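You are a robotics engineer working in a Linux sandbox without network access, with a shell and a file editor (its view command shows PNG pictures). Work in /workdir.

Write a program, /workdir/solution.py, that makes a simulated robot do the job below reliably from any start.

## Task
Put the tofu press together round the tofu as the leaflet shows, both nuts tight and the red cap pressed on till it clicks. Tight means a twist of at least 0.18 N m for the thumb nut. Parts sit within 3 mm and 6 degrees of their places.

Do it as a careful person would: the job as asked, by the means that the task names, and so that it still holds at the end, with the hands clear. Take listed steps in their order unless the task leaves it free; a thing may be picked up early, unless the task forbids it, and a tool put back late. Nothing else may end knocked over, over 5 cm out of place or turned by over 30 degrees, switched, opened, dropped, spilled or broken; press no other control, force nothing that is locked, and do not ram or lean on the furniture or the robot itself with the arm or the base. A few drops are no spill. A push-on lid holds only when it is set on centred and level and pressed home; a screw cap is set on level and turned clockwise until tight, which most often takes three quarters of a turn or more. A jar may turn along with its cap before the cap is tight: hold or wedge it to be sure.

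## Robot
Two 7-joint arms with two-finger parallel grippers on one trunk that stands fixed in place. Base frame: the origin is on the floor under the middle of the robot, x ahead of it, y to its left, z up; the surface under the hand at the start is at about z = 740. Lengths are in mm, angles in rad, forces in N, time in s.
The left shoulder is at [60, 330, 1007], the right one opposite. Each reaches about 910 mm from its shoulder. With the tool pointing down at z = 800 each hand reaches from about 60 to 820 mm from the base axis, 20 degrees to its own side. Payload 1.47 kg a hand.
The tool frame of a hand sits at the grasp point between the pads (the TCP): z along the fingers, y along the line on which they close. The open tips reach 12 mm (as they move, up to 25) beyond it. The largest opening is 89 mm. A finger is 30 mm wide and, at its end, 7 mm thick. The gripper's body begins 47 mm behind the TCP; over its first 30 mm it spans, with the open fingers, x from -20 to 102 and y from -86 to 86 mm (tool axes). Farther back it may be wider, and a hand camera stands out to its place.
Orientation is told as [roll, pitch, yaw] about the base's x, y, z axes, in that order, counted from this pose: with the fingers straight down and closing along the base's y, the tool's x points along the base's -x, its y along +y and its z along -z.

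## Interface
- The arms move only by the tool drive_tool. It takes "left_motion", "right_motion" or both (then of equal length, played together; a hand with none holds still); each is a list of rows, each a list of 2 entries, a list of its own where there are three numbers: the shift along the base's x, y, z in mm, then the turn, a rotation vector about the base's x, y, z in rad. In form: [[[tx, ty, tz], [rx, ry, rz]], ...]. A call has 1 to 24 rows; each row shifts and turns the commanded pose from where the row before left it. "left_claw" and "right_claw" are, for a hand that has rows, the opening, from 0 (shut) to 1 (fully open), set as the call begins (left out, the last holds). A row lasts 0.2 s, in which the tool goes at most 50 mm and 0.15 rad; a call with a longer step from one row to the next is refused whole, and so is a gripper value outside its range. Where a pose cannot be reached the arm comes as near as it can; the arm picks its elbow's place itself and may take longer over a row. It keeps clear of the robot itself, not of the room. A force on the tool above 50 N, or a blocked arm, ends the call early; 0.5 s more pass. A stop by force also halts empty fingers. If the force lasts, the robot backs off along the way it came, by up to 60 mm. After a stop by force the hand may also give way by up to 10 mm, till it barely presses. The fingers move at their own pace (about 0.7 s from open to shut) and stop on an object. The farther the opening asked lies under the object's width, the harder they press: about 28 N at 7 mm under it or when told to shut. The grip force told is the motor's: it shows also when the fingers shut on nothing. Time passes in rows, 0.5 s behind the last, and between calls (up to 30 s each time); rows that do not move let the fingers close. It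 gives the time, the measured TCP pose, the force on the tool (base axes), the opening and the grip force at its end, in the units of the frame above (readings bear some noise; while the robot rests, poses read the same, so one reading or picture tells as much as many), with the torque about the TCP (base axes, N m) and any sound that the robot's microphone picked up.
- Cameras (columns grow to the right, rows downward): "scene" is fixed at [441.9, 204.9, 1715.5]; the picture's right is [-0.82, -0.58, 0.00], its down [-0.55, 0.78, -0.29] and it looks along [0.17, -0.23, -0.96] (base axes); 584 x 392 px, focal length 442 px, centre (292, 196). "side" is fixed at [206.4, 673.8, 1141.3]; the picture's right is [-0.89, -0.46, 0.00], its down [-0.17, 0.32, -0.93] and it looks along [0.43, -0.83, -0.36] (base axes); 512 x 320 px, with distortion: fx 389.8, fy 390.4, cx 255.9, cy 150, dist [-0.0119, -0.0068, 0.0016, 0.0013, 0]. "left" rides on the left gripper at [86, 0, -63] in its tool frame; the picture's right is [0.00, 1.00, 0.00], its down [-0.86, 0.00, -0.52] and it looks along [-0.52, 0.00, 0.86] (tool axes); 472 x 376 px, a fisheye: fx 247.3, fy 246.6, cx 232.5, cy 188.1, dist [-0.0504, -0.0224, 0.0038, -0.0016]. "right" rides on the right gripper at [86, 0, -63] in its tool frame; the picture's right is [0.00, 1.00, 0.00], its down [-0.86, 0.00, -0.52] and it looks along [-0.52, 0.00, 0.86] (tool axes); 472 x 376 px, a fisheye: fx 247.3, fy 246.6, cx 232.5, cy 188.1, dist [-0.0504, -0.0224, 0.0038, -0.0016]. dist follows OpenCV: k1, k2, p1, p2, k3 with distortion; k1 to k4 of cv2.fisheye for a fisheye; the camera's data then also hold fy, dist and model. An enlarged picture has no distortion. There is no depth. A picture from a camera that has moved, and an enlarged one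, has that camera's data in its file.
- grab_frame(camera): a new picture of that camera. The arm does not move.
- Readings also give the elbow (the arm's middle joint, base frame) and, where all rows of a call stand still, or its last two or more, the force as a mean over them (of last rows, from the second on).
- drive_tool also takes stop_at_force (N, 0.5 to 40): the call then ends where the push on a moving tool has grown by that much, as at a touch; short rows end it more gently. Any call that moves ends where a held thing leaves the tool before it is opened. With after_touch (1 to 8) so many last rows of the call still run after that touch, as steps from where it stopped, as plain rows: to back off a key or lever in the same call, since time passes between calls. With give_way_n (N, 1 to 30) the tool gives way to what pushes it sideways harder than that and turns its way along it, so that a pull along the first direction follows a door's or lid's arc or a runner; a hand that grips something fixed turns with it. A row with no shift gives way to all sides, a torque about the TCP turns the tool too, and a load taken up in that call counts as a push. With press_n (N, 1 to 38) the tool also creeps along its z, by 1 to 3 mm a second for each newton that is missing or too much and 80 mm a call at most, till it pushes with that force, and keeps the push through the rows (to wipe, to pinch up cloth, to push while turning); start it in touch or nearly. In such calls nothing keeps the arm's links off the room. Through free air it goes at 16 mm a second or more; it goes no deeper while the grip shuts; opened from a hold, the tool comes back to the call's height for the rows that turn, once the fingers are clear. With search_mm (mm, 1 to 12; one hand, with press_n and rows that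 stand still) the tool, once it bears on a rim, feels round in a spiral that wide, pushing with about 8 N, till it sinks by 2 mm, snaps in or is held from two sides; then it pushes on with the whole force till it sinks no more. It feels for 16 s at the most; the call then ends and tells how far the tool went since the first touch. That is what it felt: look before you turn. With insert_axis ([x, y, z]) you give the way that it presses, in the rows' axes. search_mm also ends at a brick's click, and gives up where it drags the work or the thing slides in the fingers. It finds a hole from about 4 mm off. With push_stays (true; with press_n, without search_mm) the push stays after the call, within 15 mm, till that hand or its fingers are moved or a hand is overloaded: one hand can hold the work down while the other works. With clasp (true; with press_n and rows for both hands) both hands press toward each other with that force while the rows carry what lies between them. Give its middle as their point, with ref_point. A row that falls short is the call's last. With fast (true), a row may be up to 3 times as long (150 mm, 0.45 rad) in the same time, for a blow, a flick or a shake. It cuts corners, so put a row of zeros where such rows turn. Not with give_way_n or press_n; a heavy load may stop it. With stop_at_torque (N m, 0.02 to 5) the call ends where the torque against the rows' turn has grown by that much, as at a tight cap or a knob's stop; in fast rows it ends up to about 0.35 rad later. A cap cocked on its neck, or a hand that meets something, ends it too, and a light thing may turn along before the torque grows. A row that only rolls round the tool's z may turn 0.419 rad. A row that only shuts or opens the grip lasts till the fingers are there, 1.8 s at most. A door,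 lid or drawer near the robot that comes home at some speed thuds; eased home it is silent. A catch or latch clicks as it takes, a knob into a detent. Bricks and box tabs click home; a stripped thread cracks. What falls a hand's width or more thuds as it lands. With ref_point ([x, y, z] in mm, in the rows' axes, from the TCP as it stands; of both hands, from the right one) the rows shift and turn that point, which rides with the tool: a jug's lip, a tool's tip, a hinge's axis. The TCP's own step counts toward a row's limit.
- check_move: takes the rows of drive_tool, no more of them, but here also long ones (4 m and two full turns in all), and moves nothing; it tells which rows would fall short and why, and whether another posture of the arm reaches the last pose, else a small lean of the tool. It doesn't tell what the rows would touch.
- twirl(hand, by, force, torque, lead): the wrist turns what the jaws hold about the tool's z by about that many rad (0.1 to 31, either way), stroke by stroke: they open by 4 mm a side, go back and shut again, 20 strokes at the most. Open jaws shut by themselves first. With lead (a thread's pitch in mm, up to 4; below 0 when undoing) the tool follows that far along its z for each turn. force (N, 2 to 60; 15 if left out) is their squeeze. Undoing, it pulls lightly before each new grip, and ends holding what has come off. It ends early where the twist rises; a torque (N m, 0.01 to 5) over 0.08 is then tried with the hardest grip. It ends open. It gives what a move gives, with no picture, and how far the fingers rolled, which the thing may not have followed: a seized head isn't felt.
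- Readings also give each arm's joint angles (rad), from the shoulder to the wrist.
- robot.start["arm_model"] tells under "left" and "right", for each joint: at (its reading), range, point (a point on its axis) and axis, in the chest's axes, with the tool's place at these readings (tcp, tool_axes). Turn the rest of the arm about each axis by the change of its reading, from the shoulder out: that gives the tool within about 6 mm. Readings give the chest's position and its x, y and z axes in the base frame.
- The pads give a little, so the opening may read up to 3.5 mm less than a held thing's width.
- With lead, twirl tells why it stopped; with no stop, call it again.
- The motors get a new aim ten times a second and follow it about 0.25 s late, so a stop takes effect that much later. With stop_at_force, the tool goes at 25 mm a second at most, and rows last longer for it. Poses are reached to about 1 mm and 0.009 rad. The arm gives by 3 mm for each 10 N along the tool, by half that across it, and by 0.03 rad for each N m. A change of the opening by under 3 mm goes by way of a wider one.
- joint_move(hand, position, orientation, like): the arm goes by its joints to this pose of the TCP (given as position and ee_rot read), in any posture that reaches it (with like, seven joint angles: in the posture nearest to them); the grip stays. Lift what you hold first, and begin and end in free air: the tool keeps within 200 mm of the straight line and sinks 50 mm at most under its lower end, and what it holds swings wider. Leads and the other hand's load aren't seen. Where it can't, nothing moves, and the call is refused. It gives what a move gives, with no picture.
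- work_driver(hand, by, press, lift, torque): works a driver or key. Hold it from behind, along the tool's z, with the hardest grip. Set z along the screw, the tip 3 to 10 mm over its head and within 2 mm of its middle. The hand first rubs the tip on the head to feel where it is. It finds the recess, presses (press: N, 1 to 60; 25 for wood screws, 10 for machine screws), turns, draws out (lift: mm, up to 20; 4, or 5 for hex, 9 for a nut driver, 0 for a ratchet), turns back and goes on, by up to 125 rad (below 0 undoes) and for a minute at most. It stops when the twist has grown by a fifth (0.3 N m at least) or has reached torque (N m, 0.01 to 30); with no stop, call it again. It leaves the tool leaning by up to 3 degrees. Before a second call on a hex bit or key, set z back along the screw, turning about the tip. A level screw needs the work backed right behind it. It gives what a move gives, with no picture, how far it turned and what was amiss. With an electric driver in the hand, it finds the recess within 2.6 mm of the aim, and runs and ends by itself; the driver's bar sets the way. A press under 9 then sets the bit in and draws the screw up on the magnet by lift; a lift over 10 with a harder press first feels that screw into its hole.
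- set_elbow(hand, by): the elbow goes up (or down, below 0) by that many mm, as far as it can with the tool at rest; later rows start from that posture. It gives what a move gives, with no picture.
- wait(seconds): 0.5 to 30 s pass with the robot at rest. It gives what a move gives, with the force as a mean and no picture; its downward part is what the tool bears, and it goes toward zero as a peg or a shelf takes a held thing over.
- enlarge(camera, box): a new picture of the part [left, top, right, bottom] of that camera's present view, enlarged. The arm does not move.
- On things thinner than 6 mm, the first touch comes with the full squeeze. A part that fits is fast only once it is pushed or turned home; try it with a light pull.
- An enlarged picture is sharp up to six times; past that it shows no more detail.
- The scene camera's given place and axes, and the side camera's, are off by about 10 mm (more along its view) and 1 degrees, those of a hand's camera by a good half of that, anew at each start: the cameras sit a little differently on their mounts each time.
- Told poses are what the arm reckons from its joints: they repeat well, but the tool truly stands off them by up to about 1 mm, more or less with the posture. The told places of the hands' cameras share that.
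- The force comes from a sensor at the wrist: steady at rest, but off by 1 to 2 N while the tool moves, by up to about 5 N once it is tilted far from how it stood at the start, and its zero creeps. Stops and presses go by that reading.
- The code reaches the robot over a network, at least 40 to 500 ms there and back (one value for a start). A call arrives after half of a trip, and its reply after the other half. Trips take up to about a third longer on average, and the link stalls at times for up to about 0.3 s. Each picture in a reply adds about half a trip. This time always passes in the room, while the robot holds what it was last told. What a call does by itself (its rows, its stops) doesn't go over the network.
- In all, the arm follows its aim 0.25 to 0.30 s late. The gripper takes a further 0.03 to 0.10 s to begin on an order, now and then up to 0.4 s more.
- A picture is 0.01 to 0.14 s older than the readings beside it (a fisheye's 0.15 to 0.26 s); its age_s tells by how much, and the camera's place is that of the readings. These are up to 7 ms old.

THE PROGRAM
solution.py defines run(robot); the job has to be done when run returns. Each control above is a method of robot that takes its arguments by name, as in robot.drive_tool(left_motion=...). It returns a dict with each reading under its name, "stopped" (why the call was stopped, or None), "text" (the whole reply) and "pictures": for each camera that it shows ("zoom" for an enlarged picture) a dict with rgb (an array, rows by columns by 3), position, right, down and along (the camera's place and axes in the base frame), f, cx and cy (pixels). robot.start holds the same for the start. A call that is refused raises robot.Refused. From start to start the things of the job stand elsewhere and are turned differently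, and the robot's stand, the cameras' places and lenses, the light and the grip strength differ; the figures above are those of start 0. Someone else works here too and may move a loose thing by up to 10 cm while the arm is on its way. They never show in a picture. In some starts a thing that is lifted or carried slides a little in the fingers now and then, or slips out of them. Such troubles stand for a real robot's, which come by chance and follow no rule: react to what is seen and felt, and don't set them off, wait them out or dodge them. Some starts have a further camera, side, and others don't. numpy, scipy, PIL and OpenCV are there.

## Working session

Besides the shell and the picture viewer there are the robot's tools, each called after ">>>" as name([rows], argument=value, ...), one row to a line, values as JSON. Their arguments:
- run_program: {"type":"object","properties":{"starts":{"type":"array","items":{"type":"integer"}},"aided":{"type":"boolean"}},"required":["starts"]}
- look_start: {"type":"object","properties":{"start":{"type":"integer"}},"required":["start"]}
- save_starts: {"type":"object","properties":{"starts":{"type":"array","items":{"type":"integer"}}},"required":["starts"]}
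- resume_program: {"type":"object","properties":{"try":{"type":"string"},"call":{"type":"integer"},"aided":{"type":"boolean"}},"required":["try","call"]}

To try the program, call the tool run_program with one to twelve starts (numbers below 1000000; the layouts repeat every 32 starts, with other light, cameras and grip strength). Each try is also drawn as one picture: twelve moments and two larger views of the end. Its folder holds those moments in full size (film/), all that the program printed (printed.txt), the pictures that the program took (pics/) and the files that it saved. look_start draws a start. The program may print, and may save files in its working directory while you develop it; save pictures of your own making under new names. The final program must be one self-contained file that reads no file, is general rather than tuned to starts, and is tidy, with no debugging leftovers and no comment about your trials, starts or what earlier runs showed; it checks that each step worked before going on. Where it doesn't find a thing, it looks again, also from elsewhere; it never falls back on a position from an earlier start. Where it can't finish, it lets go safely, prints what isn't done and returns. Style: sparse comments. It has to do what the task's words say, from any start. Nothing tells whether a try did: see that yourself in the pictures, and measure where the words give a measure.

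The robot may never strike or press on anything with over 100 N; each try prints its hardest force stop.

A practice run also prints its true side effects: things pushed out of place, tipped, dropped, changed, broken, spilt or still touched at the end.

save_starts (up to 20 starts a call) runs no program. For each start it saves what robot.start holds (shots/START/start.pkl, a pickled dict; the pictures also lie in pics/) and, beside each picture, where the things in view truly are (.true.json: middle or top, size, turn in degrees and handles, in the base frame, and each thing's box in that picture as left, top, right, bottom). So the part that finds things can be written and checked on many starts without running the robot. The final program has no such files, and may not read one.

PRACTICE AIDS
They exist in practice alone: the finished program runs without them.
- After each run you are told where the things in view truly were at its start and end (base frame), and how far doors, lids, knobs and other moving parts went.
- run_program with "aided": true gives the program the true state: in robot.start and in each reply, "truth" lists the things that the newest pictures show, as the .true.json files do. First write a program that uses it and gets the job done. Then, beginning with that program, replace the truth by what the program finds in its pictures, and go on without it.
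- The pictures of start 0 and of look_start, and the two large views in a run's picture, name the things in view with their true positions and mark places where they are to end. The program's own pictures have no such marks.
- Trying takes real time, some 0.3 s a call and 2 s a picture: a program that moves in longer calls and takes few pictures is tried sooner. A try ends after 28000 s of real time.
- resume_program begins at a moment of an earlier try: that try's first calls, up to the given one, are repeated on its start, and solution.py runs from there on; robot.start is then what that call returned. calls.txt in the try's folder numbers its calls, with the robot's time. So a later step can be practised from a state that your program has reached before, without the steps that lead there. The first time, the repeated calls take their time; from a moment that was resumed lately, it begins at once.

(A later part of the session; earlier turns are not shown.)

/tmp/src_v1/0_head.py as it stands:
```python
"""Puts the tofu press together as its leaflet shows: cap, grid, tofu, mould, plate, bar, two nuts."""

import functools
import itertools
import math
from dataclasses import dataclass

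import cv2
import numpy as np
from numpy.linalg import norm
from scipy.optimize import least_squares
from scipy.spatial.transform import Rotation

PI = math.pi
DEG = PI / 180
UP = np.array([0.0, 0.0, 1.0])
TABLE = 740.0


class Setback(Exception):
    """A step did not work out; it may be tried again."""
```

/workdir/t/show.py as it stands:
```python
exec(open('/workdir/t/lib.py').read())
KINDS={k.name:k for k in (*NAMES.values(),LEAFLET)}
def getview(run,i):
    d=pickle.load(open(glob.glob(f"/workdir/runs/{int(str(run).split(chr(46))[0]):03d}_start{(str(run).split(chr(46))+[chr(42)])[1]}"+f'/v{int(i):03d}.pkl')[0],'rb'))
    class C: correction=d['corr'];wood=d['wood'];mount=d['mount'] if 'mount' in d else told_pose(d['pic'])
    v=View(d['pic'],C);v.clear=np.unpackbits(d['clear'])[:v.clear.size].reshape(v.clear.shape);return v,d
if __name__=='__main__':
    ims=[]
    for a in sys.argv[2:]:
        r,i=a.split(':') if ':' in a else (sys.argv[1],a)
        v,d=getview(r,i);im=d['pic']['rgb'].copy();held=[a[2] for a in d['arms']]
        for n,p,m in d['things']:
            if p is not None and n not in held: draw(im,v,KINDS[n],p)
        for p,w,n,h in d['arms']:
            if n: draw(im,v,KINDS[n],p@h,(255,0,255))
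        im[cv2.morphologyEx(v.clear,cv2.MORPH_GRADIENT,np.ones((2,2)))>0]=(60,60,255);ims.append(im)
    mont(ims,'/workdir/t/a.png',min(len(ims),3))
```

```bash
cd /workdir && cat src/g_job.py
```

```text
# ---------------------------------------------------------------- the job

ATTEMPTS = 10
PROBES = [(0, 0, 0)] * 2 + [apply(flat(0, 0, 0, turn * DEG), (radius, 0, 0)) for radius, turns in (
    (0.8, (0, 180, 90, 270)), (1.4, (45, 225, 135, 315)), (1.8, (0, 180, 90, 270))) for turn in turns]


class Job:
    def __init__(self, robot):
        self.robot = robot
        self.table = Table(robot)
        self.planner = Planner(self.table)
        self.arms, self.base, self.parts = self.table.arms, self.table.base, self.table.parts
        self.shaken = False     # something may have fallen on what is already put together
        self.misses = collections.Counter()

    def travel(self, arm, goal):
        arm.sweep(self.planner.way(arm, goal))
        if norm((goal - arm.pose)[:3, 3]) > 3:
            arm.settle(goal, 0)

    def park(self, arm):
        place = arm.shoulder + (240, 70 * arm.side, 0)
        goal = arm.upright(place, np.clip(arm.joints[6] + PI, 1, 5.2))
        if arm.wrist_flipped():
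            arm.rise(max(0, place[2] - arm.pose[2, 3]))
            arm.untwist(goal)
        if norm(place - arm.pose[:3, 3]) > 10:
            arm.sweep(self.planner.way(arm, goal))
        if abs(arm.joints[2]) > PI / 2:
            arm.untwist(goal)

    def use(self, arm):
        self.park(self.arms[arm is self.arms[0]])
        if not arm.camera.calibrated:
            self.calibrate(arm)
        return arm

    def nearer_arm(self, place):
        return self.use(self.arms[bool(place[1] < 0)])

    def views_round(self, arm, place, count=4, radius=None):
        """Pictures of a place from all round; with a radius, close ones."""
        if arm.width < 80:
            arm.grip(WIDEST)
        for winding in np.linspace(0.8, 5.4, count)[::1 if arm.joints[6] < 0 else -1]:
            self.travel(arm, self.planner.outlook(arm, place, winding))
            yield self.table.look(arm.camera, radius and arm.camera.fisheye_box(place, radius))

    def calibrate(self, arm):
        """Looks at the base from all round, to learn how the hand's camera sits."""
        sightings, base = [], self.base.pose
        for view in self.views_round(arm, base[:3, 3], 5):
            for guess in self.table.candidates(view, self.base)[:1] + [base]:
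                pose = self.table.identify(view, self.base, guess, LOOSE)
                if pose is not None:
                    sightings.append((view, pose))
                    base = flat(*pose[:2, 3], TABLE, yaw_of(pose))
                    break
        arm.camera.correction, base = fit_camera(sightings)
        arm.camera.calibrated = True
        self.table.put(self.base, base)

    def overviews(self):
        for arm, (x, y) in itertools.product(self.arms, ((360, 340), (600, 380), (640, 110), (380, 110))):
            self.park(self.arms[arm is self.arms[0]])
            self.travel(arm, arm.drawn_in(arm.upright((x, y * arm.side, TABLE + 230), 0.5)))
            yield self.table.look(arm.camera)

    def signs_of(self, part):
        """Places where a missing part may be."""
        yield from self.table.patches(self.table.look(self.table.scene), part)
        if part.lost_at is not None:
            yield part.lost_at
        for view in self.overviews():
            yield from self.table.patches(view, part)[:1]

    def inspect(self, part, place):
        arm, kind = self.nearer_arm(place), part.kind
        middle = gather(self.table.without_lookalikes(self.views_round(arm, place), part), kind, place)
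        return middle is not None and self.table.make_out(
            self.views_round(self.nearer_arm(middle), middle, radius=1.3 * kind.body.radius + 20), part, middle)

    def search(self, thing):
        """Finds a thing: from afar with the arms out of the way, then with the hands' cameras."""
        for arm in self.arms:
            self.park(arm)
        if thing in self.table.survey():
            return
        if thing is self.base:
            found = any(self.table.find([view], thing) for view in self.overviews())
        else:
            found = any(self.inspect(thing, place) for place in self.signs_of(thing))
        if not found:
            thing.lost_at = None
            raise Setback(f"the {thing.kind.name} is not to be seen")

    def see_base(self, *views):
        if not self.table.find(views, self.base):
            raise Setback("the base is no longer where it was")

    def choose(self, part, to_seat):
        for direct in (True, False)[not to_seat:]:
            picks = sorted(self.planner.picks(part, direct), key=lambda pick: self.misses[pick[:2]])
            for arm, grasp, seat in picks[:12]:
                self.use(arm)
                poses = [part.pose @ grasp.hold] + ([self.base.pose @ seat @ grasp.hold] if direct else [])
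                if arm.can_pass(*(p for pose in poses for p in (arm.drawn_in(raised(pose, 100)), pose))):
                    return arm, grasp, seat
        raise Setback(f"no hand gets at the {part.kind.name}")

    def approach(self, part, to_seat):
        """Brings open fingers to just over a part, by sight. Gives arm, grasp and seat."""
        kind, looked = part.kind, False
        for _ in range(8):
            arm, grasp, seat = self.choose(part, to_seat)
            near = part.pose @ grasp.hold @ frame((0, 0, -grasp.depth))
            hover = arm.drawn_in(raised(near, 55))
            arrived = looked and norm((hover - arm.pose)[:2, 3]) < 25 and norm(turn_of(inv(hover) @ arm.pose)) < 0.25
            if not arrived:
                self.travel(arm, hover)
            if abs(arm.width - grasp.opening) > 1.5:
                arm.grip(grasp.opening)
            if arrived:
                arm.settle(near, 1)
            before, view = part.pose, self.table.look(arm.camera)
            looked = self.table.find([view], part)
            if kind is CAP and abs(before[2, 2]) > 0.99:
                part.pose = shifted(before, (part.pose - before)[:3, 3])
            change = inv(before) @ part.pose
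            if arrived and looked and norm(change[:3, 3]) < 3 and norm(turn_of(change)) < 0.08:
                return arm, grasp, seat
            if not arrived and not looked:
                part.lose()
                raise Setback(f"the {kind.name} is no longer where it was")
            for other in self.table.neighbours(part, 60):
                if not other.mounted:
                    self.table.follow([view], other, 0.85)
        part.lose()
        raise Setback(f"the {kind.name} does not stay put")

    def seize(self, part, to_seat):
        """Shuts the fingers on a part. Gives the arm, and the seat if the grasp serves for putting it there."""
        kind = part.kind
        arm, grasp, seat = self.approach(part, to_seat)
        pick = part.pose @ grasp.hold
        if arm.feel((pick - arm.pose)[:3, 3], 4, step=3)["stopped"] and arm.pose[2, 3] > pick[2, 3] + 3:
            self.misses[arm, grasp] += 1
            part.lose()
            raise Setback(f"the fingers met something beside the {kind.name}")
        for extra in np.arange(0, 2.5, 0.35):
            arm.grip(grasp.width - kind.squeeze - extra)
            if arm.squeeze > 2.6 or kind is not TOFU:
                break
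        if arm.squeeze < 2 or arm.width > grasp.width + 8:
            self.misses[arm, grasp] += 1
            part.lose()
            arm.grip(grasp.opening)
            raise Setback(f"the fingers did not shut on the {kind.name}")
        arm.load, arm.grasp, arm.held = part, grasp, inv(arm.pose) @ pick @ inv(grasp.shut)
        arm.held[1, 3] = inv(grasp.shut)[1, 3]
        return arm, seat

    def take(self, part, to_seat):
        arm, seat = self.seize(part, to_seat)
        if arm.feel(LIFT * UP, 8, step=4.5)["stopped"]:
            arm.release().lose()
            raise Setback(f"the {part.kind.name} does not come up")
        self.see_load(arm, *[PINCHED] * (part.kind.period < PI))
        self.table.survey()
        return arm, seat

    def see_load(self, arm, *doubts):
        """Measures how the part lies in the fingers. Gives the picture."""
        kind, views = arm.load.kind, [self.table.look(arm.camera)]
        if kind is BAR:
            views.append(self.table.look(arm.camera, arm.camera.fisheye_box(apply(arm.pose, (85, 0, 12)), 26)))
        best, held, skew = 0, arm.held, turn_of(arm.grasp.shut @ inv(arm.grasp.hold))
        guesses = [arm.pose @ held @ turned(np.eye(4), k * skew, apply(inv(held), PADS))
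                   for k in np.linspace(0, 1, 1 + int(norm(skew) / 0.1))]
        for doubt in (*doubts, GRIPPED, FALLEN):
            share, pose = fit(views, kind.shape, guesses, doubt, arm.pose, [(BASE.shape, self.base.pose)])
            if share > best + 0.07:
                best, arm.held = share, inv(arm.pose) @ pose
            if best > 0.88:
                break
            if doubt is GRIPPED:
                guesses += [raised(guesses[0], -slide) for slide in np.arange(10, arm.grasp.depth, 10)] + [pose]
        if best < 0.62:
            arm.held = held
        if best < 0.62 or (arm.held - held)[2, 3] > 13 and arm.grasp.square:
            raise Setback(f"the {kind.name} has shifted in the fingers")
        return views[0]

    def let_go(self, arm):
        arm.release()
        arm.grip(arm.width + 12)
        if arm.grasp.tips or not arm.grasp.square:
            arm.feel(-arm.pose[:3, 2] * (arm.grasp.depth + 10), 8, step=4.5)
        arm.rise(65)

    def lay_down(self, arm, avoid=()):
        part = arm.load
        goals = (goal for rest in (arm.grasp.rest, DOWN @ arm.held)
                 for goal in itertools.islice(self.planner.free_places(arm, rest, avoid), 20))
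        goal = next((goal for goal in goals if arm.can_pass(raised(goal, LIFT), goal)), None)
        if goal is None:
            raise Setback(f"there is no free place for the {part.kind.name}")
        clear = max(18, arm.grasp.depth)
        self.travel(arm, raised(goal, clear))
        arm.feel(-(clear + 6) * UP, 2.5, step=2)
        self.let_go(arm)
        part.pose = self.table.settled(part, raised(part.pose, TABLE - part.kind.body.lowest(part.pose)))
        if arm.grasp.tips or not part.lies_plainly():
            part.lose()
        if arm.wrist_flipped():
            self.park(arm)

    def move_aside(self, part, avoid=()):
        self.lay_down(self.take(part, False)[0], avoid)
        if part.pose is None:
            self.search(part)

    def draw_base(self, wedged=None):
        """Draws the base by a post, to within reach and off a wedged part."""
        for in_way, post, shift, passed in self.planner.pulls(wedged):
            if not any(self.planner.post_holds(post, shift)):
                continue
            for part in in_way:
                self.move_aside(part, passed)
            for arm, pose in self.planner.post_holds(post, shift):
                if self.use(arm).can_pass(raised(pose, 50), pose, shifted(pose, shift)):
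                    return self.pull_post(arm, inv(self.base.pose) @ pose, shift)
        raise Setback("the base cannot be drawn to a better place")

    def pull_post(self, arm, hold, shift):
        start = self.base.pose
        self.travel(arm, arm.drawn_in(raised(start @ hold, 70)))
        arm.grip(36)
        self.see_base(self.table.look(arm.camera))
        if differ(BASE, start, self.base.pose)[0] > 10:
            raise Setback("the base is no longer where it was")
        arm.settle(raised(self.base.pose @ hold, 50), 1)
        if arm.feel(-50 * UP, 5, step=5)["stopped"]:
            raise Setback("the fingers met something beside the post")
        arm.grip(7)
        if abs(arm.width - 14) > 3:
            raise Setback("the fingers did not shut on the post")
        arm.feel(shift, 25, step=5)
        self.table.put(self.base, shifted(self.base.pose, (arm.pose - self.base.pose @ hold)[:3, 3] * (1, 1, 0)))
        swung = [turned(self.base.pose, turn * UP, apply(arm.pose, PADS)) for turn in np.arange(-7, 8) * 0.1]
        arm.grip(36)
        arm.rise(80)
        view = self.table.look(arm.camera)
        self.table.put(self.base, fit([view], BASE.shape, swung)[1])
        self.see_base(view)

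    def make_room(self, part):
        """Moves away whatever keeps the fingers from a part."""
        for other in self.table.neighbours(part, 90):
            if other is self.base and part not in self.table.on_base():
                self.draw_base(part)
            elif other in self.parts and not other.mounted and self.planner.picks(other, False):
                self.move_aside(other)
            else:
                continue
            part.lose()
            return self.search(part)
        raise Setback(f"no hand gets at the {part.kind.name}")

    def aim(self, arm, seat):
        """Measures base and held part in one picture. Gives the tool's pose with the part on its seat."""
        for attempt in range(4):
            goal = flat(*self.base.pose[:3, 3], yaw_of(self.base.pose)) @ seat @ inv(arm.held)
            over = raised(goal, arm.load.entry + 23)
            if attempt and norm((over - arm.pose)[:3, 3]) < 8:
                return goal
            if arm.slack(over) < -8 or self.table.room(arm, raised(goal, 6), arm.width) < 4:
                break
            self.travel(arm, over)
            near_end = arm.camera.fisheye_box((*apply(arm.pose, (110, 0, 0))[:2], TABLE + 30), 80)
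            self.see_base(self.see_load(arm, STEADY), self.table.look(arm.camera, near_end))
        raise Setback(f"the {arm.load.kind.name} cannot be put in as it is held")

    def insert(self, arm, seat):
        """Lowers the held part onto its seat; a cap or a nut only as far as it goes by itself."""
        part = arm.load
        near_enough = {CAP: 9.5, NUT: 9.5, GRID: 2}.get(part.kind, 4.5)
        for offset in PROBES:
            goal = self.aim(arm, seat @ frame(offset))
            arm.settle(raised(goal, part.entry + 4), 3 if part.kind in (GRID, BAR, NUT) else 1)
            for force in (3, 8, 8):
                arm.feel((goal[2, 3] - 4 - arm.pose[2, 3]) * UP, force, step=1.5)
                short = arm.pose[2, 3] - goal[2, 3]
                if short < near_enough:
                    return
                if part.kind not in (GRID, BAR) or short > part.entry - 1:
                    break
            arm.rise(part.entry + 23 - short)
        raise Setback(f"the {part.kind.name} does not go down onto its seat")

    def press_home(self, arm):
        """Pushes the held cap on till it clicks. If the fingers slide along it instead, they press on its top."""
        cap, arm.clicked = arm.load, False
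        arm.grip(0)
        arm.feel(-23 * UP, 16)
        self.let_go(arm)
        if not arm.clicked and self.sits([self.table.look(arm.camera)], cap):
            arm.grip(0)
            lowest = apply(arm.pose, (np.clip(-100 * arm.pose[2, 0], -13, 13), 0, tip(0)))
            arm.settle(shifted(arm.pose, apply(cap.pose, (0, 0, 27)) - lowest), 1)
            arm.feel(-34 * UP, 25, step=1.5)
            arm.rise(45)
            arm.grip(36)
        if not arm.clicked:
            cap.lose()
            raise Setback("the cap did not click")
        cap.fast = True

    def screw_down(self, arm):
        """Runs the held nut down its stud, stroke by stroke, and tightens it."""
        def off_centre():
            return arm.pose[:3, :3] @ arm.held[:3, 3] * (1, 1, 0)

        arm.spin(min(arm.stroke(), PI), PITCH, stop_at_torque=0.15, ref_point=off_centre().tolist())
        nut = arm.release()
        for stroke in range(14):
            arm.grip(NUT_WIDTH + 11)
            if stroke == 0:
                arm.drive([(off_centre(), (0, 0, 0))])
            arm.spin(-(arm.stroke(-1) // NUT.period) * NUT.period)
            arm.grip(NUT_WIDTH - 3)
            if not arm.holds():
                break
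            if arm.spin(arm.stroke(), PITCH, stop_at_torque=0.15) and self.tighten(arm):
                nut.fast = True
                arm.grip(NUT_WIDTH + 12)
                arm.rise(65)
                arm.spin(min(0, arm.stroke()))
                return
        nut.lose()
        raise Setback("the nut does not get tight")

    def tighten(self, arm):
        """Turns with the hardest grip till the twist is well over the mark or the jaws begin to give."""
        arm.grip(0)
        flats, twists = arm.width, []
        while arm.stroke() > -0.3 and len(twists) < 30:
            arm.spin(0.06)
            twists.append(arm.twist)
            flats, twist = min(flats, arm.width), np.mean(twists[-5:])
            if len(twists) > 6 and twist > 0.4 or arm.width > flats + 0.9:
                return twist > 0.2
            if len(twists) > 8 and twist < 0.06:
                break
        return False

    def sits(self, views, part):
        """Whether the pictures show a part in its place."""
        seat = self.base.pose @ part.seat
        turns = np.arange(3) * NUT.period / 3 if part.kind is NUT else [0]
        share, part.pose = self.table.measure(views, part, [seat @ flat(0, 0, 0, turn) for turn in turns])
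        return share > 0.55 and self.table.on_seat(part)

    def look_over(self, arm, part):
        """Makes sure from all round that a part sits in its place."""
        views = list(self.views_round(arm, self.base.pose[:3, 3]))
        self.see_base(*views)
        if not self.sits(views, part):
            part.lose()
            raise Setback(f"the {part.kind.name} does not sit in its place")

    def verify(self, arm, part):
        views = [self.table.look(arm.camera)]
        if not (self.table.follow(views, self.base, 0.65) and self.sits(views, part)):
            self.look_over(arm, part)
        part.mounted = True

    def check_stack(self):
        """Looks whether the uppermost of the loosely stacked parts is still in its place."""
        for part in [part for part in self.parts if part.mounted and not part.fast][-1:]:
            self.look_over(self.nearer_arm(self.base.pose[:3, 3]), part)
        self.shaken = False

    def get_bearings(self):
        self.search(self.base)
        self.park(self.nearer_arm(self.base.pose[:3, 3]))
        self.table.align_scene()

    def fetch(self, part):
        """Takes a part in a grasp that serves for its seat; frees, rights or shifts it first where need be."""
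        for _ in range(7):
            if not self.planner.picks(part, False):
                self.make_room(part)
            elif self.shaken and not part.lies_plainly():
                self.move_aside(part)
            else:
                if self.shaken:
                    self.check_stack()
                if not self.planner.workable(self.base.pose):
                    self.draw_base()
                self.table.pair_nuts()
                arm, seat = self.take(part, True)
                if seat is not None:
                    return arm, seat
                self.lay_down(arm)
                if part.pose is None:
                    self.search(part)
        raise Setback(f"no hand can bring the {part.kind.name} to its place")

    def mount(self, part):
        if not self.table.on_seat(part):
            part.fast = False
            for other in self.table.on_base()[::-1]:
                if other is not part and not other.mounted:
                    self.move_aside(other)
            arm, seat = self.fetch(part)
            self.insert(arm, seat)
        elif part.kind in (CAP, NUT) and not part.fast:
            arm, _ = self.seize(part, True)
            arm.feel(-3 * UP, 3)
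        else:
            part.mounted = True
            return
        {CAP: self.press_home, NUT: self.screw_down}.get(part.kind, self.let_go)(arm)
        self.verify(arm, part)

    def clear_hands(self):
        for arm in sorted(self.arms, key=lambda arm: arm.pose[2, 3]):
            if arm.load and arm.feel(20 * UP, 8, step=4.5)["stopped"]:
                arm.release().lose()
            if arm.load:
                with contextlib.suppress(Setback):
                    self.see_load(arm)
                self.table.survey()
                self.lay_down(arm)
            elif arm.squeeze > 1:
                arm.grip(arm.width + 10)
            self.park(arm)

    def assemble(self):
        setbacks, tidy = collections.Counter(), False
        while todo := [part for part in self.parts if not part.mounted]:
            try:
                if not tidy:
                    self.clear_hands()
                if not self.table.scene.calibrated:
                    self.get_bearings()
                self.table.survey()
                for part in todo:
                    if part.pose is None and (part is todo[0] or part.lost_at is not None):
                        self.search(part)
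                self.mount(todo[0])
                tidy = True
            except (Setback, self.robot.Refused) as setback:
                print(f"Setback: {setback}.")
                tidy, self.shaken = False, True
                setbacks[todo[0]] += 1
                if setbacks[todo[0]] == ATTEMPTS:
                    return

    def withdraw(self):
        for _ in range(3):
            with contextlib.suppress(Setback, self.robot.Refused):
                return self.clear_hands()
            for arm in [arm for arm in self.arms if arm.load]:
                with contextlib.suppress(Setback, self.robot.Refused):
                    arm.feel((TABLE - arm.pose[2, 3]) * UP, 2.5, step=3)
                    self.let_go(arm)


def run(robot):
    job = Job(robot)
    job.assemble()
    job.withdraw()
    left = [part.kind.name for part in job.parts if not part.mounted]
    print("Not in place: " + ", ".join(left) + "." if left else "The press is put together.")
```

```bash
cd /workdir && cat src/0_head.py src/b_parts.py src/c_vision.py
```

```text
"""Puts the tofu press together as its leaflet shows: cap, grid, tofu, mould, plate, bar, two nuts."""

import collections
import contextlib
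import functools
import itertools
import math
from dataclasses import dataclass

import cv2
import numpy as np
from numpy.linalg import norm
from scipy import ndimage
from scipy.optimize import least_squares
from scipy.spatial.transform import Rotation

PI = math.pi
DEG = PI / 180
UP = np.array([0.0, 0.0, 1.0])
TABLE = 740.0


class Setback(Exception):
    """A step did not work out; it may be tried again."""




# ---------------------------------------------------------------- the things

# A tone is log(red / green), log(blue / green), log(green).
# A colour is a range of tones, from in shade to in glare, less the tone of the table's wood; and a tolerance.
WOOD = 0.29, -0.29, 4.2
WHITE = (-0.27, 0.22, 0.6), (-0.28, 0.24, 1.15), (0.055, 0.05, 0.3)
CREAM = (-0.22, 0.09, 0.35), (-0.25, 0.14, 1.0), (0.045, 0.04, 0.35)
PAPER = (-0.28, 0.21, 0.95), (-0.28, 0.21, 1.05), (0.09, 0.10, 0.28)
GREEN = (-0.95, -0.35, -0.1), (-0.52, 0.02, 0.6), (0.10, 0.12, 1.0)
ORANGE = (0.12, -1.3, -0.3), (0.05, -0.6, 0.0), (0.13, 0.13, 1.0)
PALE_ORANGE = (-0.02, -0.6, 0.6), (-0.1, -0.1, 0.75), (0.04, 0.045, 0.35)
TAN = (-0.02, -0.28, 0.15), (-0.12, -0.04, 0.7), (0.038, 0.045, 0.55)
GREY = (-0.24, 0.21, -0.9), (-0.31, 0.29, 0.15), (0.075, 0.085, 0.3)
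DARK_GREY = (-0.24, 0.22, -1.1), (-0.29, 0.28, -0.3), (0.08, 0.08, 0.35)
RED = (0.8, 0.02, -0.7), (0.3, 0.16, 0.2), (0.11, 0.12, 1.1)
BLUE = (-0.55, 0.66, -0.1), (-0.37, 0.47, 0.3), (0.10, 0.08, 0.8)

POSTS = (-88.0, 8.0), (88.0, 8.0)
RECESS = 0.0, 8.0
SPOUT = 50.2, -48.1
STUD_TOP = 135.0
PITCH = 1.25
NUT_WIDTH = 31.4


def block(length, width, bottom, top, bevel):
    narrow, full = rect(length - 2 * bevel, width - 2 * bevel, cut=0.3 * bevel), rect(length, width, cut=bevel)
    return (narrow, bottom), (full, bottom + bevel), (full, top - bevel), (narrow, top)


def centred(length, width, bottom, top, x=0.0, y=0.0):
    return x - length / 2, x + length / 2, y - width / 2, y + width / 2, bottom, top


def base_shape():
    shape = Shape(4).solid(*block(219.8, 134.8, 0, 30, 1.1)).mark(disc(7, *SPOUT), 40)
    for post in POSTS:
        shape.prism(disc(14, *post, 16), 30, 111).prism(disc(8, *post, 16), 111, STUD_TOP)
    return shape


def grid_shape():
    shape = Shape().prism(rect(108, 49), 0, 16)
    for slot in range(8):
        shape.mark(rect(3, 34, 12 * slot - 42), 16).mark(rect(3, 34, 12 * slot - 42), 0, -1)
    return shape


def mould_shape():
    shape = Shape().prism(rect(117, 58), 0, 58, crease=True, opaque=False).mark(rect(112, 53), 58)
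    for side in (-1, 1):
        shape.prism(rect(117, 2.5, 0, 27.75 * side), 0, 58, outline=False)
        shape.prism(rect(2.5, 58, 57.25 * side, 0), 0, 58, outline=False)
    return shape


def plate_shape():
    handle, crown = rect(60, 24, cut=3.5), rect(56, 20, cut=3.5)
    return Shape().solid(*block(108, 49, 0, 8, 0.8)).solid((handle, 8), (handle, 32), (crown, 34), crease=True)


def drilled(shape, diameter, top, *places):
    for x in places:
        shape.mark(disc(diameter, x), top).mark(disc(diameter, x), 0, -1)
    return shape


@dataclass(frozen=True)
class Stance:
    """A way in which a part can lie. Turns are rotation vectors in degrees."""
    grip: float                 # height of the finger tips over its foot
    turn: tuple = (0, 0, 0)     # from upright
    tip: tuple = None           # turned so and let go, it comes to lie nearer to upright


@dataclass(eq=False)
class Kind:
    name: str
    colour: tuple
    shape: Shape
    body: Boxes
    stances: tuple = (Stance(0),)
    period: float = PI
    two_faced: bool = False     # it is the same upside down
    squeeze: float = 12.0       # how far under its width the fingers are told to shut
    slide: float = 0.0          # how far from its middle they may take it
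    lean: float = 0.0

    def stance(self, pose):
        """The stance nearest to a pose, and the look-alike of that pose that goes with it."""
        rolls = np.arange(0, 6.28, self.period)
        twins = [turned(flat(0, 0, 0, roll), (over, 0, 0), self.body.centre)
                 for over in (0, PI)[:1 + self.two_faced] for roll in rolls]
        return min(((stance, pose @ twin) for stance in self.stances for twin in twins),
                   key=lambda item: round(tilt_of(item[1] @ frame(rotvec=-np.radians(item[0].turn))), 4))

    def resting(self, pose):
        """The pose shifted so that the thing's middle is over the origin and its foot at height 0."""
        return shifted(pose, -np.r_[apply(pose, self.body.centre)[:2], self.body.lowest(pose)])


OVER, SIDEWAYS, ENDWAYS = (180, 0, 0), (90, 0, 0), (0, 90, 0)

BASE = Kind("base", WHITE, base_shape(),
            Boxes(centred(220, 135, 0, 30), centred(10, 10, 30, 40, *SPOUT),
                  *(centred(13, 13, 30, 111, *post) for post in POSTS),
                  *(centred(8, 8, 111, STUD_TOP, *post) for post in POSTS)), period=2 * PI)
GRID = Kind("grid", GREEN, grid_shape(), Boxes(centred(108, 49, 0, 16)),
            (Stance(7.5), Stance(37, SIDEWAYS, (45, 0, 0)), Stance(85, ENDWAYS, (0, 70, 0))), two_faced=True, slide=36)
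TOFU = Kind("tofu", CREAM, Shape().solid(*block(104, 45, 0, 36, 2)), Boxes(centred(104, 45, 0, 36)),
            (Stance(10), Stance(29, SIDEWAYS, (55, 0, 0)), Stance(70, ENDWAYS, (0, 70, 0))),
            two_faced=True, squeeze=1.6, slide=8)
MOULD = Kind("mould", ORANGE, mould_shape(), Boxes(centred(117, 58, 0, 58)),
             (Stance(33), Stance(48, SIDEWAYS, (56, 0, 0)), Stance(85, ENDWAYS, (0, 70, 0))),
             two_faced=True, slide=32)
PLATE = Kind("plate", GREEN, plate_shape(), Boxes(centred(108, 49, 0, 8), centred(60, 24, 8, 34)),
             (Stance(16), Stance(39, SIDEWAYS, (-45, 0, 0)), Stance(25, OVER, (38, 0, 0))), slide=20)
BAR = Kind("bar", TAN, drilled(Shape().prism(rect(205.8, 25.6), 0, 16), 9.4, 16, -88, 88),
           Boxes(centred(206, 26, 0, 16)), (Stance(3), Stance(17, SIDEWAYS, (45, 0, 0))), two_faced=True, slide=48)
NUT = Kind("nut", GREY, drilled(Shape(1).prism(disc(NUT_WIDTH, sides=8), 6, 18).mark(disc(18), 0, -1)
                                .prism(disc(18, sides=16), 0, 6, outline=False), 8.5, 18, 0),
           Boxes(centred(NUT_WIDTH, NUT_WIDTH, 0, 18)),
           (Stance(6), Stance(3, ENDWAYS, (0, -75, 0)), Stance(2, OVER, (0, 80, 0))), period=PI / 4, slide=9)
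CAP = Kind("cap", RED, Shape(1).solid((disc(20), 0), (disc(20), 18), (disc(16), 20)).mark(disc(12), 0, -1),
           Boxes(centred(20, 20, 0, 20)),
           (Stance(5), Stance(2, ENDWAYS, (0, -70, 0)), Stance(2, OVER, (0, 70, 0))), period=PI / 32, slide=10)
DISH = Kind("dish", BLUE, Shape(4).prism(rect(150, 95, cut=11), 0, 10), Boxes(centred(150, 95, 0, 10)))
LEAFLET = Kind("leaflet", PAPER, Shape(10).prism(rect(303, 423, 151.5), -3, 0),
               Boxes((0, 303, -212, 212, -60, 1)), period=2 * PI, lean=-60 * DEG)


# ---------------------------------------------------------------- vision

def tones(image):
    log = np.log(np.asarray(image, np.float32) + 6)
    return np.dstack([log[..., 0] - log[..., 1], log[..., 2] - log[..., 1], log[..., 1]])


def usual_tone(tone, near, spread):
    alike = tone[norm((tone - near)[..., :2], axis=2) < spread]
    return np.median(alike, axis=0) if len(alike) else np.array(near)


def told_pose(picture):
    axes = Rotation.from_matrix(np.c_[picture["right"], picture["down"], picture["along"]])
    return frame(picture["position"], axes.as_rotvec())


class Camera:
    def __init__(self, robot, name, box=(0, 0, 1, 1)):
        self.robot, self.name = robot, name
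        first = robot.start["pictures"][name]
        self.focal, self.centre = first["f"], np.array([first["cx"], first["cy"]])
        self.size = np.array(first["rgb"].shape[1::-1])
        self.box = np.tile(self.size, 2) * box
        tone = tones(first["rgb"])
        self.wood = usual_tone(tone, usual_tone(tone, WOOD, 0.2), 0.1)
        self.mount, self.correction, self.calibrated = told_pose(first), np.eye(4), False

    def square(self, middle, half):
        half = np.clip(half, 32, self.size.min() / 2)
        middle = np.clip(middle, half, self.size - half)
        return np.r_[middle - half, middle + half]

    def fisheye_box(self, place, radius):
        ray = apply(inv(self.mount @ self.correction), place)
        return self.square(self.centre + self.focal * math.acos(unit(ray)[2]) * unit(ray[:2]),
                           self.focal * math.atan2(radius, norm(ray)))

    def look(self, box=None):
        box = (self.box if box is None else box).astype(int).tolist()
        return View(self.robot.enlarge(camera=self.name, box=box)["pictures"]["zoom"], self)


class View:
    """A picture without distortion, and the pose of the camera that took it."""

    def __init__(self, picture, camera):
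        self.image = cv2.GaussianBlur(np.asarray(picture["rgb"], np.float32), (0, 0), 0.8)
        self.mount = camera.mount
        self.pose = self.mount @ camera.correction @ inv(self.mount) @ told_pose(picture)
        self.focal = picture["f"]
        self.centre = np.array([picture["cx"], picture["cy"]]) - 0.5
        self.clear = np.pad(np.ones(np.array(self.image.shape[:2]) - 4, np.uint8), 2)
        self.grain = 2 + 1.5 * np.median(norm(self.image[:, 2:] - self.image[:, :-2], axis=2))
        tone = tones(self.image)
        self.tone = tone - np.r_[camera.wood[:2], usual_tone(tone, camera.wood, 0.15)[2]].astype(np.float32)

    def project(self, pose, points):
        q = apply(inv(self.pose) @ pose, points)
        return q[:, :2] / np.maximum(q[:, 2:], 5) * self.focal + self.centre

    def on_level(self, pixel, z):
        ray = self.pose[:3, :3] @ np.r_[(pixel - self.centre) / self.focal, 1]
        return self.pose[:3, 3] + ray * (z - self.pose[2, 3]) / min(ray[2], -0.05)

    def scale(self, point):
        """Pixels to the millimetre at a point."""
        return self.focal / max(apply(inv(self.pose), point)[2], 40)

    def shows(self, pixels):
        return sample(self.clear, pixels[None], cv2.INTER_NEAREST)[0] > 0 if len(pixels) else np.zeros(0, bool)

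    def cover(self, pose, solids, grow):
        """Leaves out of account what these convex solids hide."""
        for corners in solids:
            if apply(inv(self.pose) @ pose, corners)[:, 2].min() > 5:
                hull = cv2.convexHull(self.project(pose, corners).round().astype(np.int32))
                cv2.fillConvexPoly(self.clear, hull, 0)
                cv2.polylines(self.clear, [hull], True, 0, 1 + int(2 * grow * self.scale(apply(pose, corners[0]))))

    def likeness(self, colour):
        shade, glare, tolerance = np.array(colour, np.float32)
        tone, span = (self.tone - shade) / tolerance, (glare - shade) / tolerance
        nearest = np.clip(tone @ span / (span @ span), 0, 1)[..., None] * span
        return np.clip(2 - norm(tone - nearest, axis=2), 0, 1)


def sample(image, pixels, how=cv2.INTER_CUBIC):
    return cv2.remap(image, pixels.astype(np.float32), None, how)


def match(view, alike, kind, pose, turns, reach):
    """Turns and shifts a thing's silhouette to where it covers its colour best. Gives score and pose."""
    middle = np.vstack(kind.shape.corners).mean(0)
    place = apply(pose, middle)
    size = norm(np.vstack(kind.shape.corners) - middle, axis=1).max() * view.scale(place)
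    zoom, half, room = 36 / size, 56, int(reach * 36 / size) + 2
    origin = view.project(pose, [middle])[0]
    to_patch = np.c_[np.eye(2) * zoom, half + room - origin * zoom]
    patch = cv2.warpAffine((2 * alike - 1) * view.clear, to_patch, (2 * (half + room) + 1,) * 2)
    if kind in (MOULD, DISH):
        patch = cv2.morphologyEx(patch, cv2.MORPH_CLOSE, np.ones((27, 27)))
    best = -1.0, pose
    for turn in turns:
        trial = turned(pose, turn * UP, place)
        inside = np.zeros((2 * half + 1,) * 2, np.uint8)
        for corners in kind.shape.corners:
            outline = ((view.project(trial, corners) - origin) * zoom + half) * 16
            cv2.fillConvexPoly(inside, cv2.convexHull(outline.astype(np.int32)), 1, shift=4)
        around = cv2.dilate(inside, np.ones((11, 11))) - inside
        kernel = (inside / max(inside.sum(), 1) - around / max(around.sum(), 1)) / 2
        _, score, _, at = cv2.minMaxLoc(cv2.matchTemplate(patch, kernel.astype(np.float32), cv2.TM_CCORR))
        if score > best[0]:
            best = score, shifted(trial, view.on_level(origin + (np.array(at) - room) / zoom, place[2]) - place)
    return best


def spot(view, kind, rest):
    """Poses at which a thing that lies as in the pose rest may be in the picture, the best first."""
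    alike = view.likeness(kind.colour)
    corners = apply(rest, np.vstack(kind.shape.corners))
    middle, extent = corners.mean(0), np.sort(np.ptp(corners[:, :2], axis=0))
    blobs = cv2.morphologyEx((alike > 0.5) * view.clear, cv2.MORPH_OPEN, np.ones((2, 2)))
    turns = np.arange(*((-0.4, 0.5) if kind is LEAFLET else (0, kind.period)), min(0.2, 0.8 * extent[0] / extent[1]))
    found, least = [], 0.1 if kind is LEAFLET else 0.35    # of the leaflet only a strip may be in the picture
    for left, top, width, height, area in cv2.connectedComponentsWithStats(blobs)[2][1:]:
        place = view.on_level(np.array([left + width / 2, top + height / 2]), middle[2])
        scale = view.scale(place)
        if area < 0.1 * extent.prod() * scale ** 2:
            continue
        reach = extent[1] * scale
        seeds = [np.linspace(start, start + span, 2 * int(1 + span / reach / 1.6) + 1)[1::2]
                 for start, span in ((left, width), (top, height))]
        for seed in itertools.product(*seeds) if len(seeds[0]) * len(seeds[1]) < 20 else []:
            place = view.on_level(np.array(seed), middle[2])
            if 200 < place[0] < 1150 and abs(place[1]) < 800:
                pose = shifted(rest, place - middle)
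                score, pose = match(view, alike, kind, pose, turns, reach)
                if score > 0.7 * least:
                    found.append(match(view, alike, kind, pose, np.arange(-4, 5) * 0.04, reach / 4))
    return [pose for score, pose in sorted(found, key=lambda item: -item[0]) if score > least]


def slotted(view, pose):
    """Whether a green thing at this pose shows the slots of the grid."""
    along, across = np.meshgrid(np.arange(-48, 48), np.arange(-14, 15, 2))
    pixels = view.project(pose, np.c_[along.ravel(), across.ravel(), np.full(along.size, 16)])
    shown = view.shows(pixels)
    light = sample(view.tone, pixels[None])[0, shown, 2]
    return shown.any() and abs(np.mean((light - light.mean()) * np.exp(2j * PI * along.ravel()[shown] / 12))) > 0.03


def edge_offsets(view, shape, pose, reach, blockers=()):
    """For the edge points in sight: place, way across the edge, how far that way the picture has it, and if at all."""
    eye = apply(inv(pose), view.pose[:3, 3])
    edges = shape.edges[shape.facing(eye)]
    edges = edges[view.shows(view.project(pose, edges[:, :3]))]
    for other, at in blockers:
        into = inv(at) @ pose
        edges = edges[~other.hides(apply(into, edges[:, :3]), apply(into, eye), 0.8)]
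    points, along = edges[:, :3], edges[:, 3:6]
    across = unit(np.cross(points - eye, along))
    if not len(points):
        return points, across, np.zeros(0), np.zeros(0, bool)
    pixels = view.project(pose, points)
    sideways = view.project(pose, points + across) - pixels
    onward = unit(view.project(pose, points + along) - pixels)[:, None]
    normal = onward[..., ::-1] * (-0.8, 0.8)
    steps = np.linspace(-1, 1, 41)
    spans = np.maximum(reach, 2.5 / norm(sideways, axis=1))
    line = pixels[:, None] + sideways[:, None] * np.outer(spans, steps)[..., None]
    contrast = norm(sum(sample(view.image, line + k * onward + normal) - sample(view.image, line + k * onward - normal)
                        for k in (-1.5, 0, 1.5)), axis=2) / 3
    before, here, after = contrast[:, :-2], contrast[:, 1:-1], contrast[:, 2:]
    peaks = (here >= before) & (here > after) & (here > view.grain)
    best = np.arange(len(points)), (peaks * np.sqrt(here) * np.exp(-steps[1:-1] ** 2)).argmax(1)
    bend = np.minimum(before[best] - 2 * here[best] + after[best], -1e-6)
    offsets = spans * (steps[1:-1][best[1]] + 0.025 * np.clip((before[best] - after[best]) / bend, -1, 1))
    return points, across, offsets, peaks[best]


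def slopes(pose, points, across):
    """How the offsets change with a shift and a turn in the frame that the pose is given in."""
    across = across @ pose[:3, :3].T
    return np.c_[across, np.cross(apply(pose, points), across)]


def solve(rows, offsets, doubt, so_far, noise):
    """A least-squares step that passes over outliers and minds how much each unknown is in doubt."""
    prior = 2 / np.square(doubt)
    step = np.zeros(len(prior))
    for _ in range(6):
        weighted = rows / (1 + ((offsets - rows @ step) / noise) ** 2)[:, None] ** 2
        step = np.linalg.solve(weighted.T @ rows + np.diag(prior), weighted.T @ offsets - prior * so_far)
    return step


# How much in doubt the shifts (mm) and turns (rad) of a thing are.
LYING = 20, 20, 0.5, 0.002, 0.002, 0.5
LOOSE = 20, 20, 10, 0.02, 0.02, 0.5
AFAR = 20, 20, 30, 0.02, 0.02, 0.5
FALLEN = 5, 5, 5, 0.2, 0.2, 0.2
GRIPPED = 6, 0.5, 6, 0.01, 0.1, 0.02
PINCHED = 0.3, 0.3, 3, 0.005, 0.005, 0.005
STEADY = 0.3, 0.3, 0.2, 0.003, 0.003, 0.005


def refine(views, shape, pose, doubt, pivot, blockers):
    """Gives for each edge point in sight whether it agrees with its picture, and the pose."""
    moved = np.zeros(6)
    for span in np.geomspace(5, 1, 8):
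        points, across, offsets, seen = map(np.concatenate, zip(*(edge_offsets(view, shape, pose, span, blockers)
                                                                  for view in views)))
        if seen.sum() < 25:
            return np.zeros(len(seen) + 1, bool), pose
        step = solve(slopes(inv(pivot) @ pose, points, across)[seen], offsets[seen], doubt, moved, 0.4 * span)
        pose = pivot @ frame(step[:3], step[3:]) @ inv(pivot) @ pose
        moved += step
    return seen & (np.abs(offsets) < 0.3 * len(views) ** 0.5 + 0.5 / views[0].scale(pose[:3, 3])), pose


def fit(views, shape, guesses, doubt=LYING, pivot=None, blockers=()):
    """Lays a shape's edges on those in the pictures. Gives the share of them that agree, and the pose."""
    nudges = [n for n, d in zip(np.diag([7, 7, 7, 0.1, 0.1, 0.1]), doubt) if d > 0.7 * n.max()]
    best = 0.0, guesses[0]
    for nudge in [np.zeros(6), *nudges, *(-n for n in nudges)]:
        for guess in guesses:
            about = frame(guess[:3, 3]) if pivot is None else pivot
            start = about @ frame(nudge[:3], nudge[3:]) @ inv(about) @ guess
            agree, pose = refine(views, shape, start, doubt, about, blockers)
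            if agree.mean() > best[0] + 0.02:
                best = agree.mean(), pose
        if best[0] > 0.93:
            break
    return best


def fit_camera(sightings):
    """How a hand's camera truly sits, and where a thing on the table is, from (view, seen pose) pairs."""
    def unpack(x):
        return frame(x[:3], x[3:6]), flat(x[6], x[7], TABLE, x[8])

    def misses(x):
        correction, pose = unpack(x)
        errors = [inv(pose) @ view.mount @ correction @ inv(view.mount) @ seen for view, seen in sightings]
        return np.r_[x[:3] / 8, x[3:6] / 0.012, np.ravel([(e[:3, 3] / 0.5, turn_of(e) / 0.004) for e in errors])]

    while len(sightings) >= 4:
        first = sightings[0][1]
        result = least_squares(misses, np.r_[np.zeros(6), first[:2, 3], yaw_of(first)], x_scale="jac", loss="soft_l1")
        worst = np.abs(result.fun).reshape(-1, 6).max(1)
        if worst.max() < 8:
            return unpack(result.x)
        del sightings[worst[1:].argmax()]
    raise Setback("too few views of the base agree")


def colour_votes(view, kind):
    """For each pixel: 1 if it has the thing's colour, -1 if it has not, 0 if it is left out of account."""
    colours = {NUT: [DARK_GREY], MOULD: [ORANGE, PALE_ORANGE]}.get(kind, [kind.colour])
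    return (2 * np.max([view.likeness(colour) for colour in colours], axis=0) - 1) * view.clear


def gather(views, kind, near):
    """The middle of the lump of a thing's colour on which several views agree, or None."""
    step, radius = 6, kind.body.radius
    points = np.mgrid[-180:181:step, -180:181:step, 6:160:step].transpose(1, 2, 3, 0) + (*near[:2], TABLE)
    votes = sum(sample(colour_votes(view, kind), view.project(np.eye(4), points.reshape(-1, 3))
                       .reshape(len(points), -1, 2), cv2.INTER_LINEAR) for view in views)
    filled = np.clip(votes.reshape(points.shape[:3]) - 1, 0, None)
    inner, outer = (ndimage.gaussian_filter(filled, k * radius / step, mode="constant") for k in (0.5, 1.2))
    middle = points.reshape(-1, 3)[(inner - 1.5 * outer).argmax()]
    lump = filled * (norm(points - middle, axis=3) < 1.4 * radius)
    return np.tensordot(lump, points, 3) / lump.sum() if lump.sum() > radius else None


def tumbles(views, kind, middle, blockers):
    """Poses in any attitude in which a thing's silhouette covers its colour: (score, pose), the best first."""
    side, centre, radius = 80, kind.body.centre, kind.body.radius
    patches = []
    for view in views:
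        pitch = 3 * radius * view.scale(middle) / side
        corner = view.project(np.eye(4), [middle])[0] - pitch * side / 2
        pixels = corner + pitch * np.dstack(np.meshgrid(range(side), range(side)))
        votes = sample(cv2.GaussianBlur(colour_votes(view, kind), (0, 0), pitch / 3), pixels, cv2.INTER_LINEAR)
        rays = np.c_[pixels.reshape(-1, 2) - view.centre, np.full(side * side, view.focal)]
        for other, at in blockers:
            into = inv(at) @ view.pose
            hidden = other.hides(apply(into, rays / view.scale(middle)), into[:3, 3], 0).reshape(side, side)
            votes[hidden & (votes < 0)] *= 0.3
        patches.append((view, corner, pitch, votes))
    total = sum(votes.clip(0).sum() for *_, votes in patches) + 1

    def rated(pose):
        score = 0
        for view, corner, pitch, votes in patches:
            inside = np.zeros((side, side), np.uint8)
            for corners in kind.shape.blocks:
                outline = (view.project(pose, corners) - corner) * 16 / pitch
                cv2.fillConvexPoly(inside, cv2.convexHull(outline.astype(np.int32)), 1, shift=4)
            score += (votes * inside).sum()
        return score / total, pose

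    def best(items, count):
        return sorted(items, key=lambda item: -item[0])[:count]

    chance = np.random.default_rng(0)
    found = [rated(turned(frame(middle - centre), turn, middle)) for turn in Rotation.random(400, 0).as_rotvec()]
    for count, spreads in ((40, np.geomspace(0.25, 0.08, 40)), (10, np.geomspace(0.12, 0.015, 120))):
        found = best(found, count)
        for spread, k in itertools.product(spreads, range(count)):
            shift, turn = chance.normal(0, spread, (2, 3)) * (chance.random((2, 3)) < 0.5)
            found[k], = best([found[k], rated(found[k][1] @ turned(frame(shift * radius / 2), 2 * turn, centre))], 1)
    return best(found, 10)
```

```bash
cd /workdir && cat t/state.py && cat t/debug.py | head -120 && cat t/ed.py
```

```text
exec(open('/workdir/t/show.py').read().split("if __name__")[0])
class R0:
    class Refused(Exception):pass
def job_at(run,i):
    v,D=getview(run,i);R=R0();n=int(run.split('.')[1]);R.start=load(n if n in STARTS else 0);J=Job(R);T=J.table
    for t,(n,p,m) in zip((T.leaflet,T.base,T.dish,*T.parts),D['things']): t.pose,t.mounted=p,m
    for a,(p,w,n,h) in zip(T.arms,D['arms']): a.pose,a.width=p,w;a.joints[6]=a.winding(p)-PI
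    return J,v,D


# ======== debug appendix
import pickle, time, traceback
np.set_printoptions(precision=2, suppress=True, linewidth=170)
_N = {'press base': BASE, 'drain grid': GRID, 'firm tofu block': TOFU, 'tofu mould': MOULD, 'press plate': PLATE, 'cross bar': BAR, 'thumb nut': NUT, 'spout cap': CAP, 'tofu dish': DISH}
class _D: t = 0; n = 0; truth = []; job = None; log = None; pics = 0; last = {}; t0 = time.time(); quiet = False
def _p(*a):
    _D.log.write(f"[{_D.n} {_D.t:.0f}s] " + ' '.join(str(x) for x in a) + '\n'); _D.log.flush()
class _Robot:
    def __init__(s, r): s.r = r; s.start = r.start; s.Refused = r.Refused
    def __getattr__(s, name):
        def call(**k):
            try: r = getattr(s.r, name)(**k)
            except s.r.Refused as e: _p('REFUSED', name, e); raise
            finally: _D.n += 1
            _D.t = r.get('time_s', _D.t)
            if name == 'enlarge':
                _D.truth = r.get('truth') or []; _D.pic = r['pictures']['zoom']
            elif name == 'check_move':
                if any('fall short' in x for x in r): _p('check', r['text'][:260].replace('\n', ' '))
            else:
                h = k.get('hand') or ('left' if 'left_motion' in k else 'right')
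                o = {a: round(b * (WIDEST if 'claw' in a else 1), 1) for a, b in k.items() if 'motion' not in a and isinstance(b, (int, float))}
                extra = [l[:170] for l in r['text'].split('\n') if l and not l.startswith(('left_', 'right_', 'chest', 'time_s', 'stopped')) and 'joints allow' not in l]
                rows = np.array(k.get(h + '_motion', np.zeros((1, 2, 3))))
                _p('  .', h[0], len(rows) if name == 'drive_tool' else name, rows[:, 0].sum(0).round(1), o or '', r[h + '_position'], 'F', r[h + '_wrist_force'], 'M', r[h + '_moment'][2], 'w', r[h + '_width'], r[h + '_grasp_force'], 'j7', r[h + '_joint angles'][6], 'el', np.array(r[h + '_joint angles'][:6]), (r['stopped'] or '')[:45], *extra)
            return r
        return call
def _wrap(cls, name, before=None, after=None):
    f = getattr(cls, name)
    def g(*a, **k):
        if before: before(*a, **k)
        r = f(*a, **k)
        if after: after(r, *a, **k)
        return r
    setattr(cls, name, g)
def _looked(v, table, cam, box=None):
    _D.pics += 1
    pickle.dump(dict(pic=_D.pic, cam=cam.name, corr=cam.correction, mount=cam.mount, wood=cam.wood, clear=np.packbits(v.clear), truth=_D.truth, n=_D.n,
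                     arms=[(a.pose, a.width, a.load and a.load.kind.name, a.held) for a in table.arms], cams=[(c.correction, c.calibrated, c.wood) for c in (table.scene, *(a.camera for a in table.arms))],
                     things=[(t.kind.name, t.pose, t.mounted) for t in (table.leaflet, table.base, table.dish, *table.parts)]), open(f'v{_D.pics:03d}.pkl', 'wb'))
    _p('look', cam.name, f'v{_D.pics:03d}')
    for t in _D.truth:
        key = t['name']; c = np.array(t['centre']); old = _D.last.setdefault(key, [])
        if all(norm(c - o) > 3 for o in old[-(2 if 'nut' in key else 1):]):
            if len(old) > ('nut' in key): _p('   moved', key, c, t['yaw'], t['tilt'])
            if 'nut' in key and len(old) >= 2:
                keep = [o for o in old[-2:] if any(u['name'] == key and norm(o - u['centre']) < 3 for u in _D.truth)]
                old += keep[:1] or old[-2:-1]
            old.append(c)
_wrap(Table, 'look', after=_looked)
def _err(kind, p):
    c = apply(p, (0, 0, kind.body.corners[..., 2].max() / 2))
    ts = [t for t in _D.truth if _N.get(t['name']) is kind]
    if not ts: return ''
    t = min(ts, key=lambda t: norm(t['centre'] - c))
    return f"err {(c - t['centre']).round(1)} {wrap(yaw_of(p) - (t['yaw'] + 22.5 * (kind is NUT)) * DEG, kind.period) / DEG:.1f} tilt {tilt_of(p) / DEG:.0f}/{t['tilt']}"
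_fit = fit
def fit(views, shape, guesses, *a, **k):
    q, p = _fit(views, shape, guesses, *a, **k)
    kind = next(x for x in (*_N.values(), LEAFLET) if x.shape is shape)
    if q > 0: _p('   fit', kind.name, f'{q:.2f}', p[:3, 3].round(1), f'{yaw_of(p) / DEG:.1f}', (p[:2, 2] / DEG).round(1), 'd', (p - guesses[0])[:3, 3].round(1), _err(kind, p))
    return q, p
_gather = gather
def gather(views, kind, near):
    m = _gather(views, kind, near); _p('GATHER', kind.name, f'v{_D.pics:03d}', np.round(near).tolist(), None if m is None else m.round(1).tolist(), '' if m is None else _err(kind, frame(m - kind.body.centre))); return m
_wrap(Table, 'make_out', after=lambda r, s, v, part, m: _p('MADE_OUT', part.kind.name, f'v{_D.pics:03d}', m.round(1).tolist(), r and (part.kind.stance(part.pose)[0].turn, part.pose[:3, 3].round(1), _err(part.kind, part.pose))))
for _m in ('calibrate', 'search', 'inspect', 'take', 'lay_down', 'draw_base', 'make_room', 'move_aside', 'check_stack', 'insert', 'screw_down', 'tighten', 'verify', 'mount', 'clear_hands'):
    _wrap(Job, _m, before=lambda s, *a, _m=_m, **k: _p('==' if _m == 'mount' else '--', _m, *[x.kind.name if isinstance(x, Thing) else x.name for x in a if isinstance(x, (Thing, Arm))], f'real {time.time() - _D.t0:.0f} cpu {time.process_time():.0f}'))
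_wrap(Job, 'choose', after=lambda r, *a: _p('chose', r[0].name, f'tilt {r[1].tilt / DEG:.0f} cost {r[1].cost:.2f} open {r[1].opening:.0f}', 'tips' if r[1].tips else 'relay' if r[2] is None else ''))
_wrap(Setback, '__init__', before=lambda s, m: _p('!! SETBACK', m))
_run = run
def run(robot):
    _D.log = open('trace.txt', 'w')
    try: _run(_Robot(robot))
    except Exception: print(traceback.format_exc())
    print(f'calls {_D.n} pictures {_D.pics} sim {_D.t:.0f} real {time.time() - _D.t0:.0f} cpu {time.process_time():.0f}')
def sub(f,a,b,n=1):
    p='/workdir/'+f;s=open(p).read()
    assert s.count(a)>=1,(f,a)
    assert n!=1 or s.count(a)==1,(f,a,s.count(a))
    open(p,'w').write(s.replace(a,b))
def between(f,a,b,new):
    p='/workdir/'+f;s=open(p).read();i=s.index(a);j=s.index(b,i+len(a)) if b else len(s)
    open(p,'w').write(s[:i]+new+s[j:])
```

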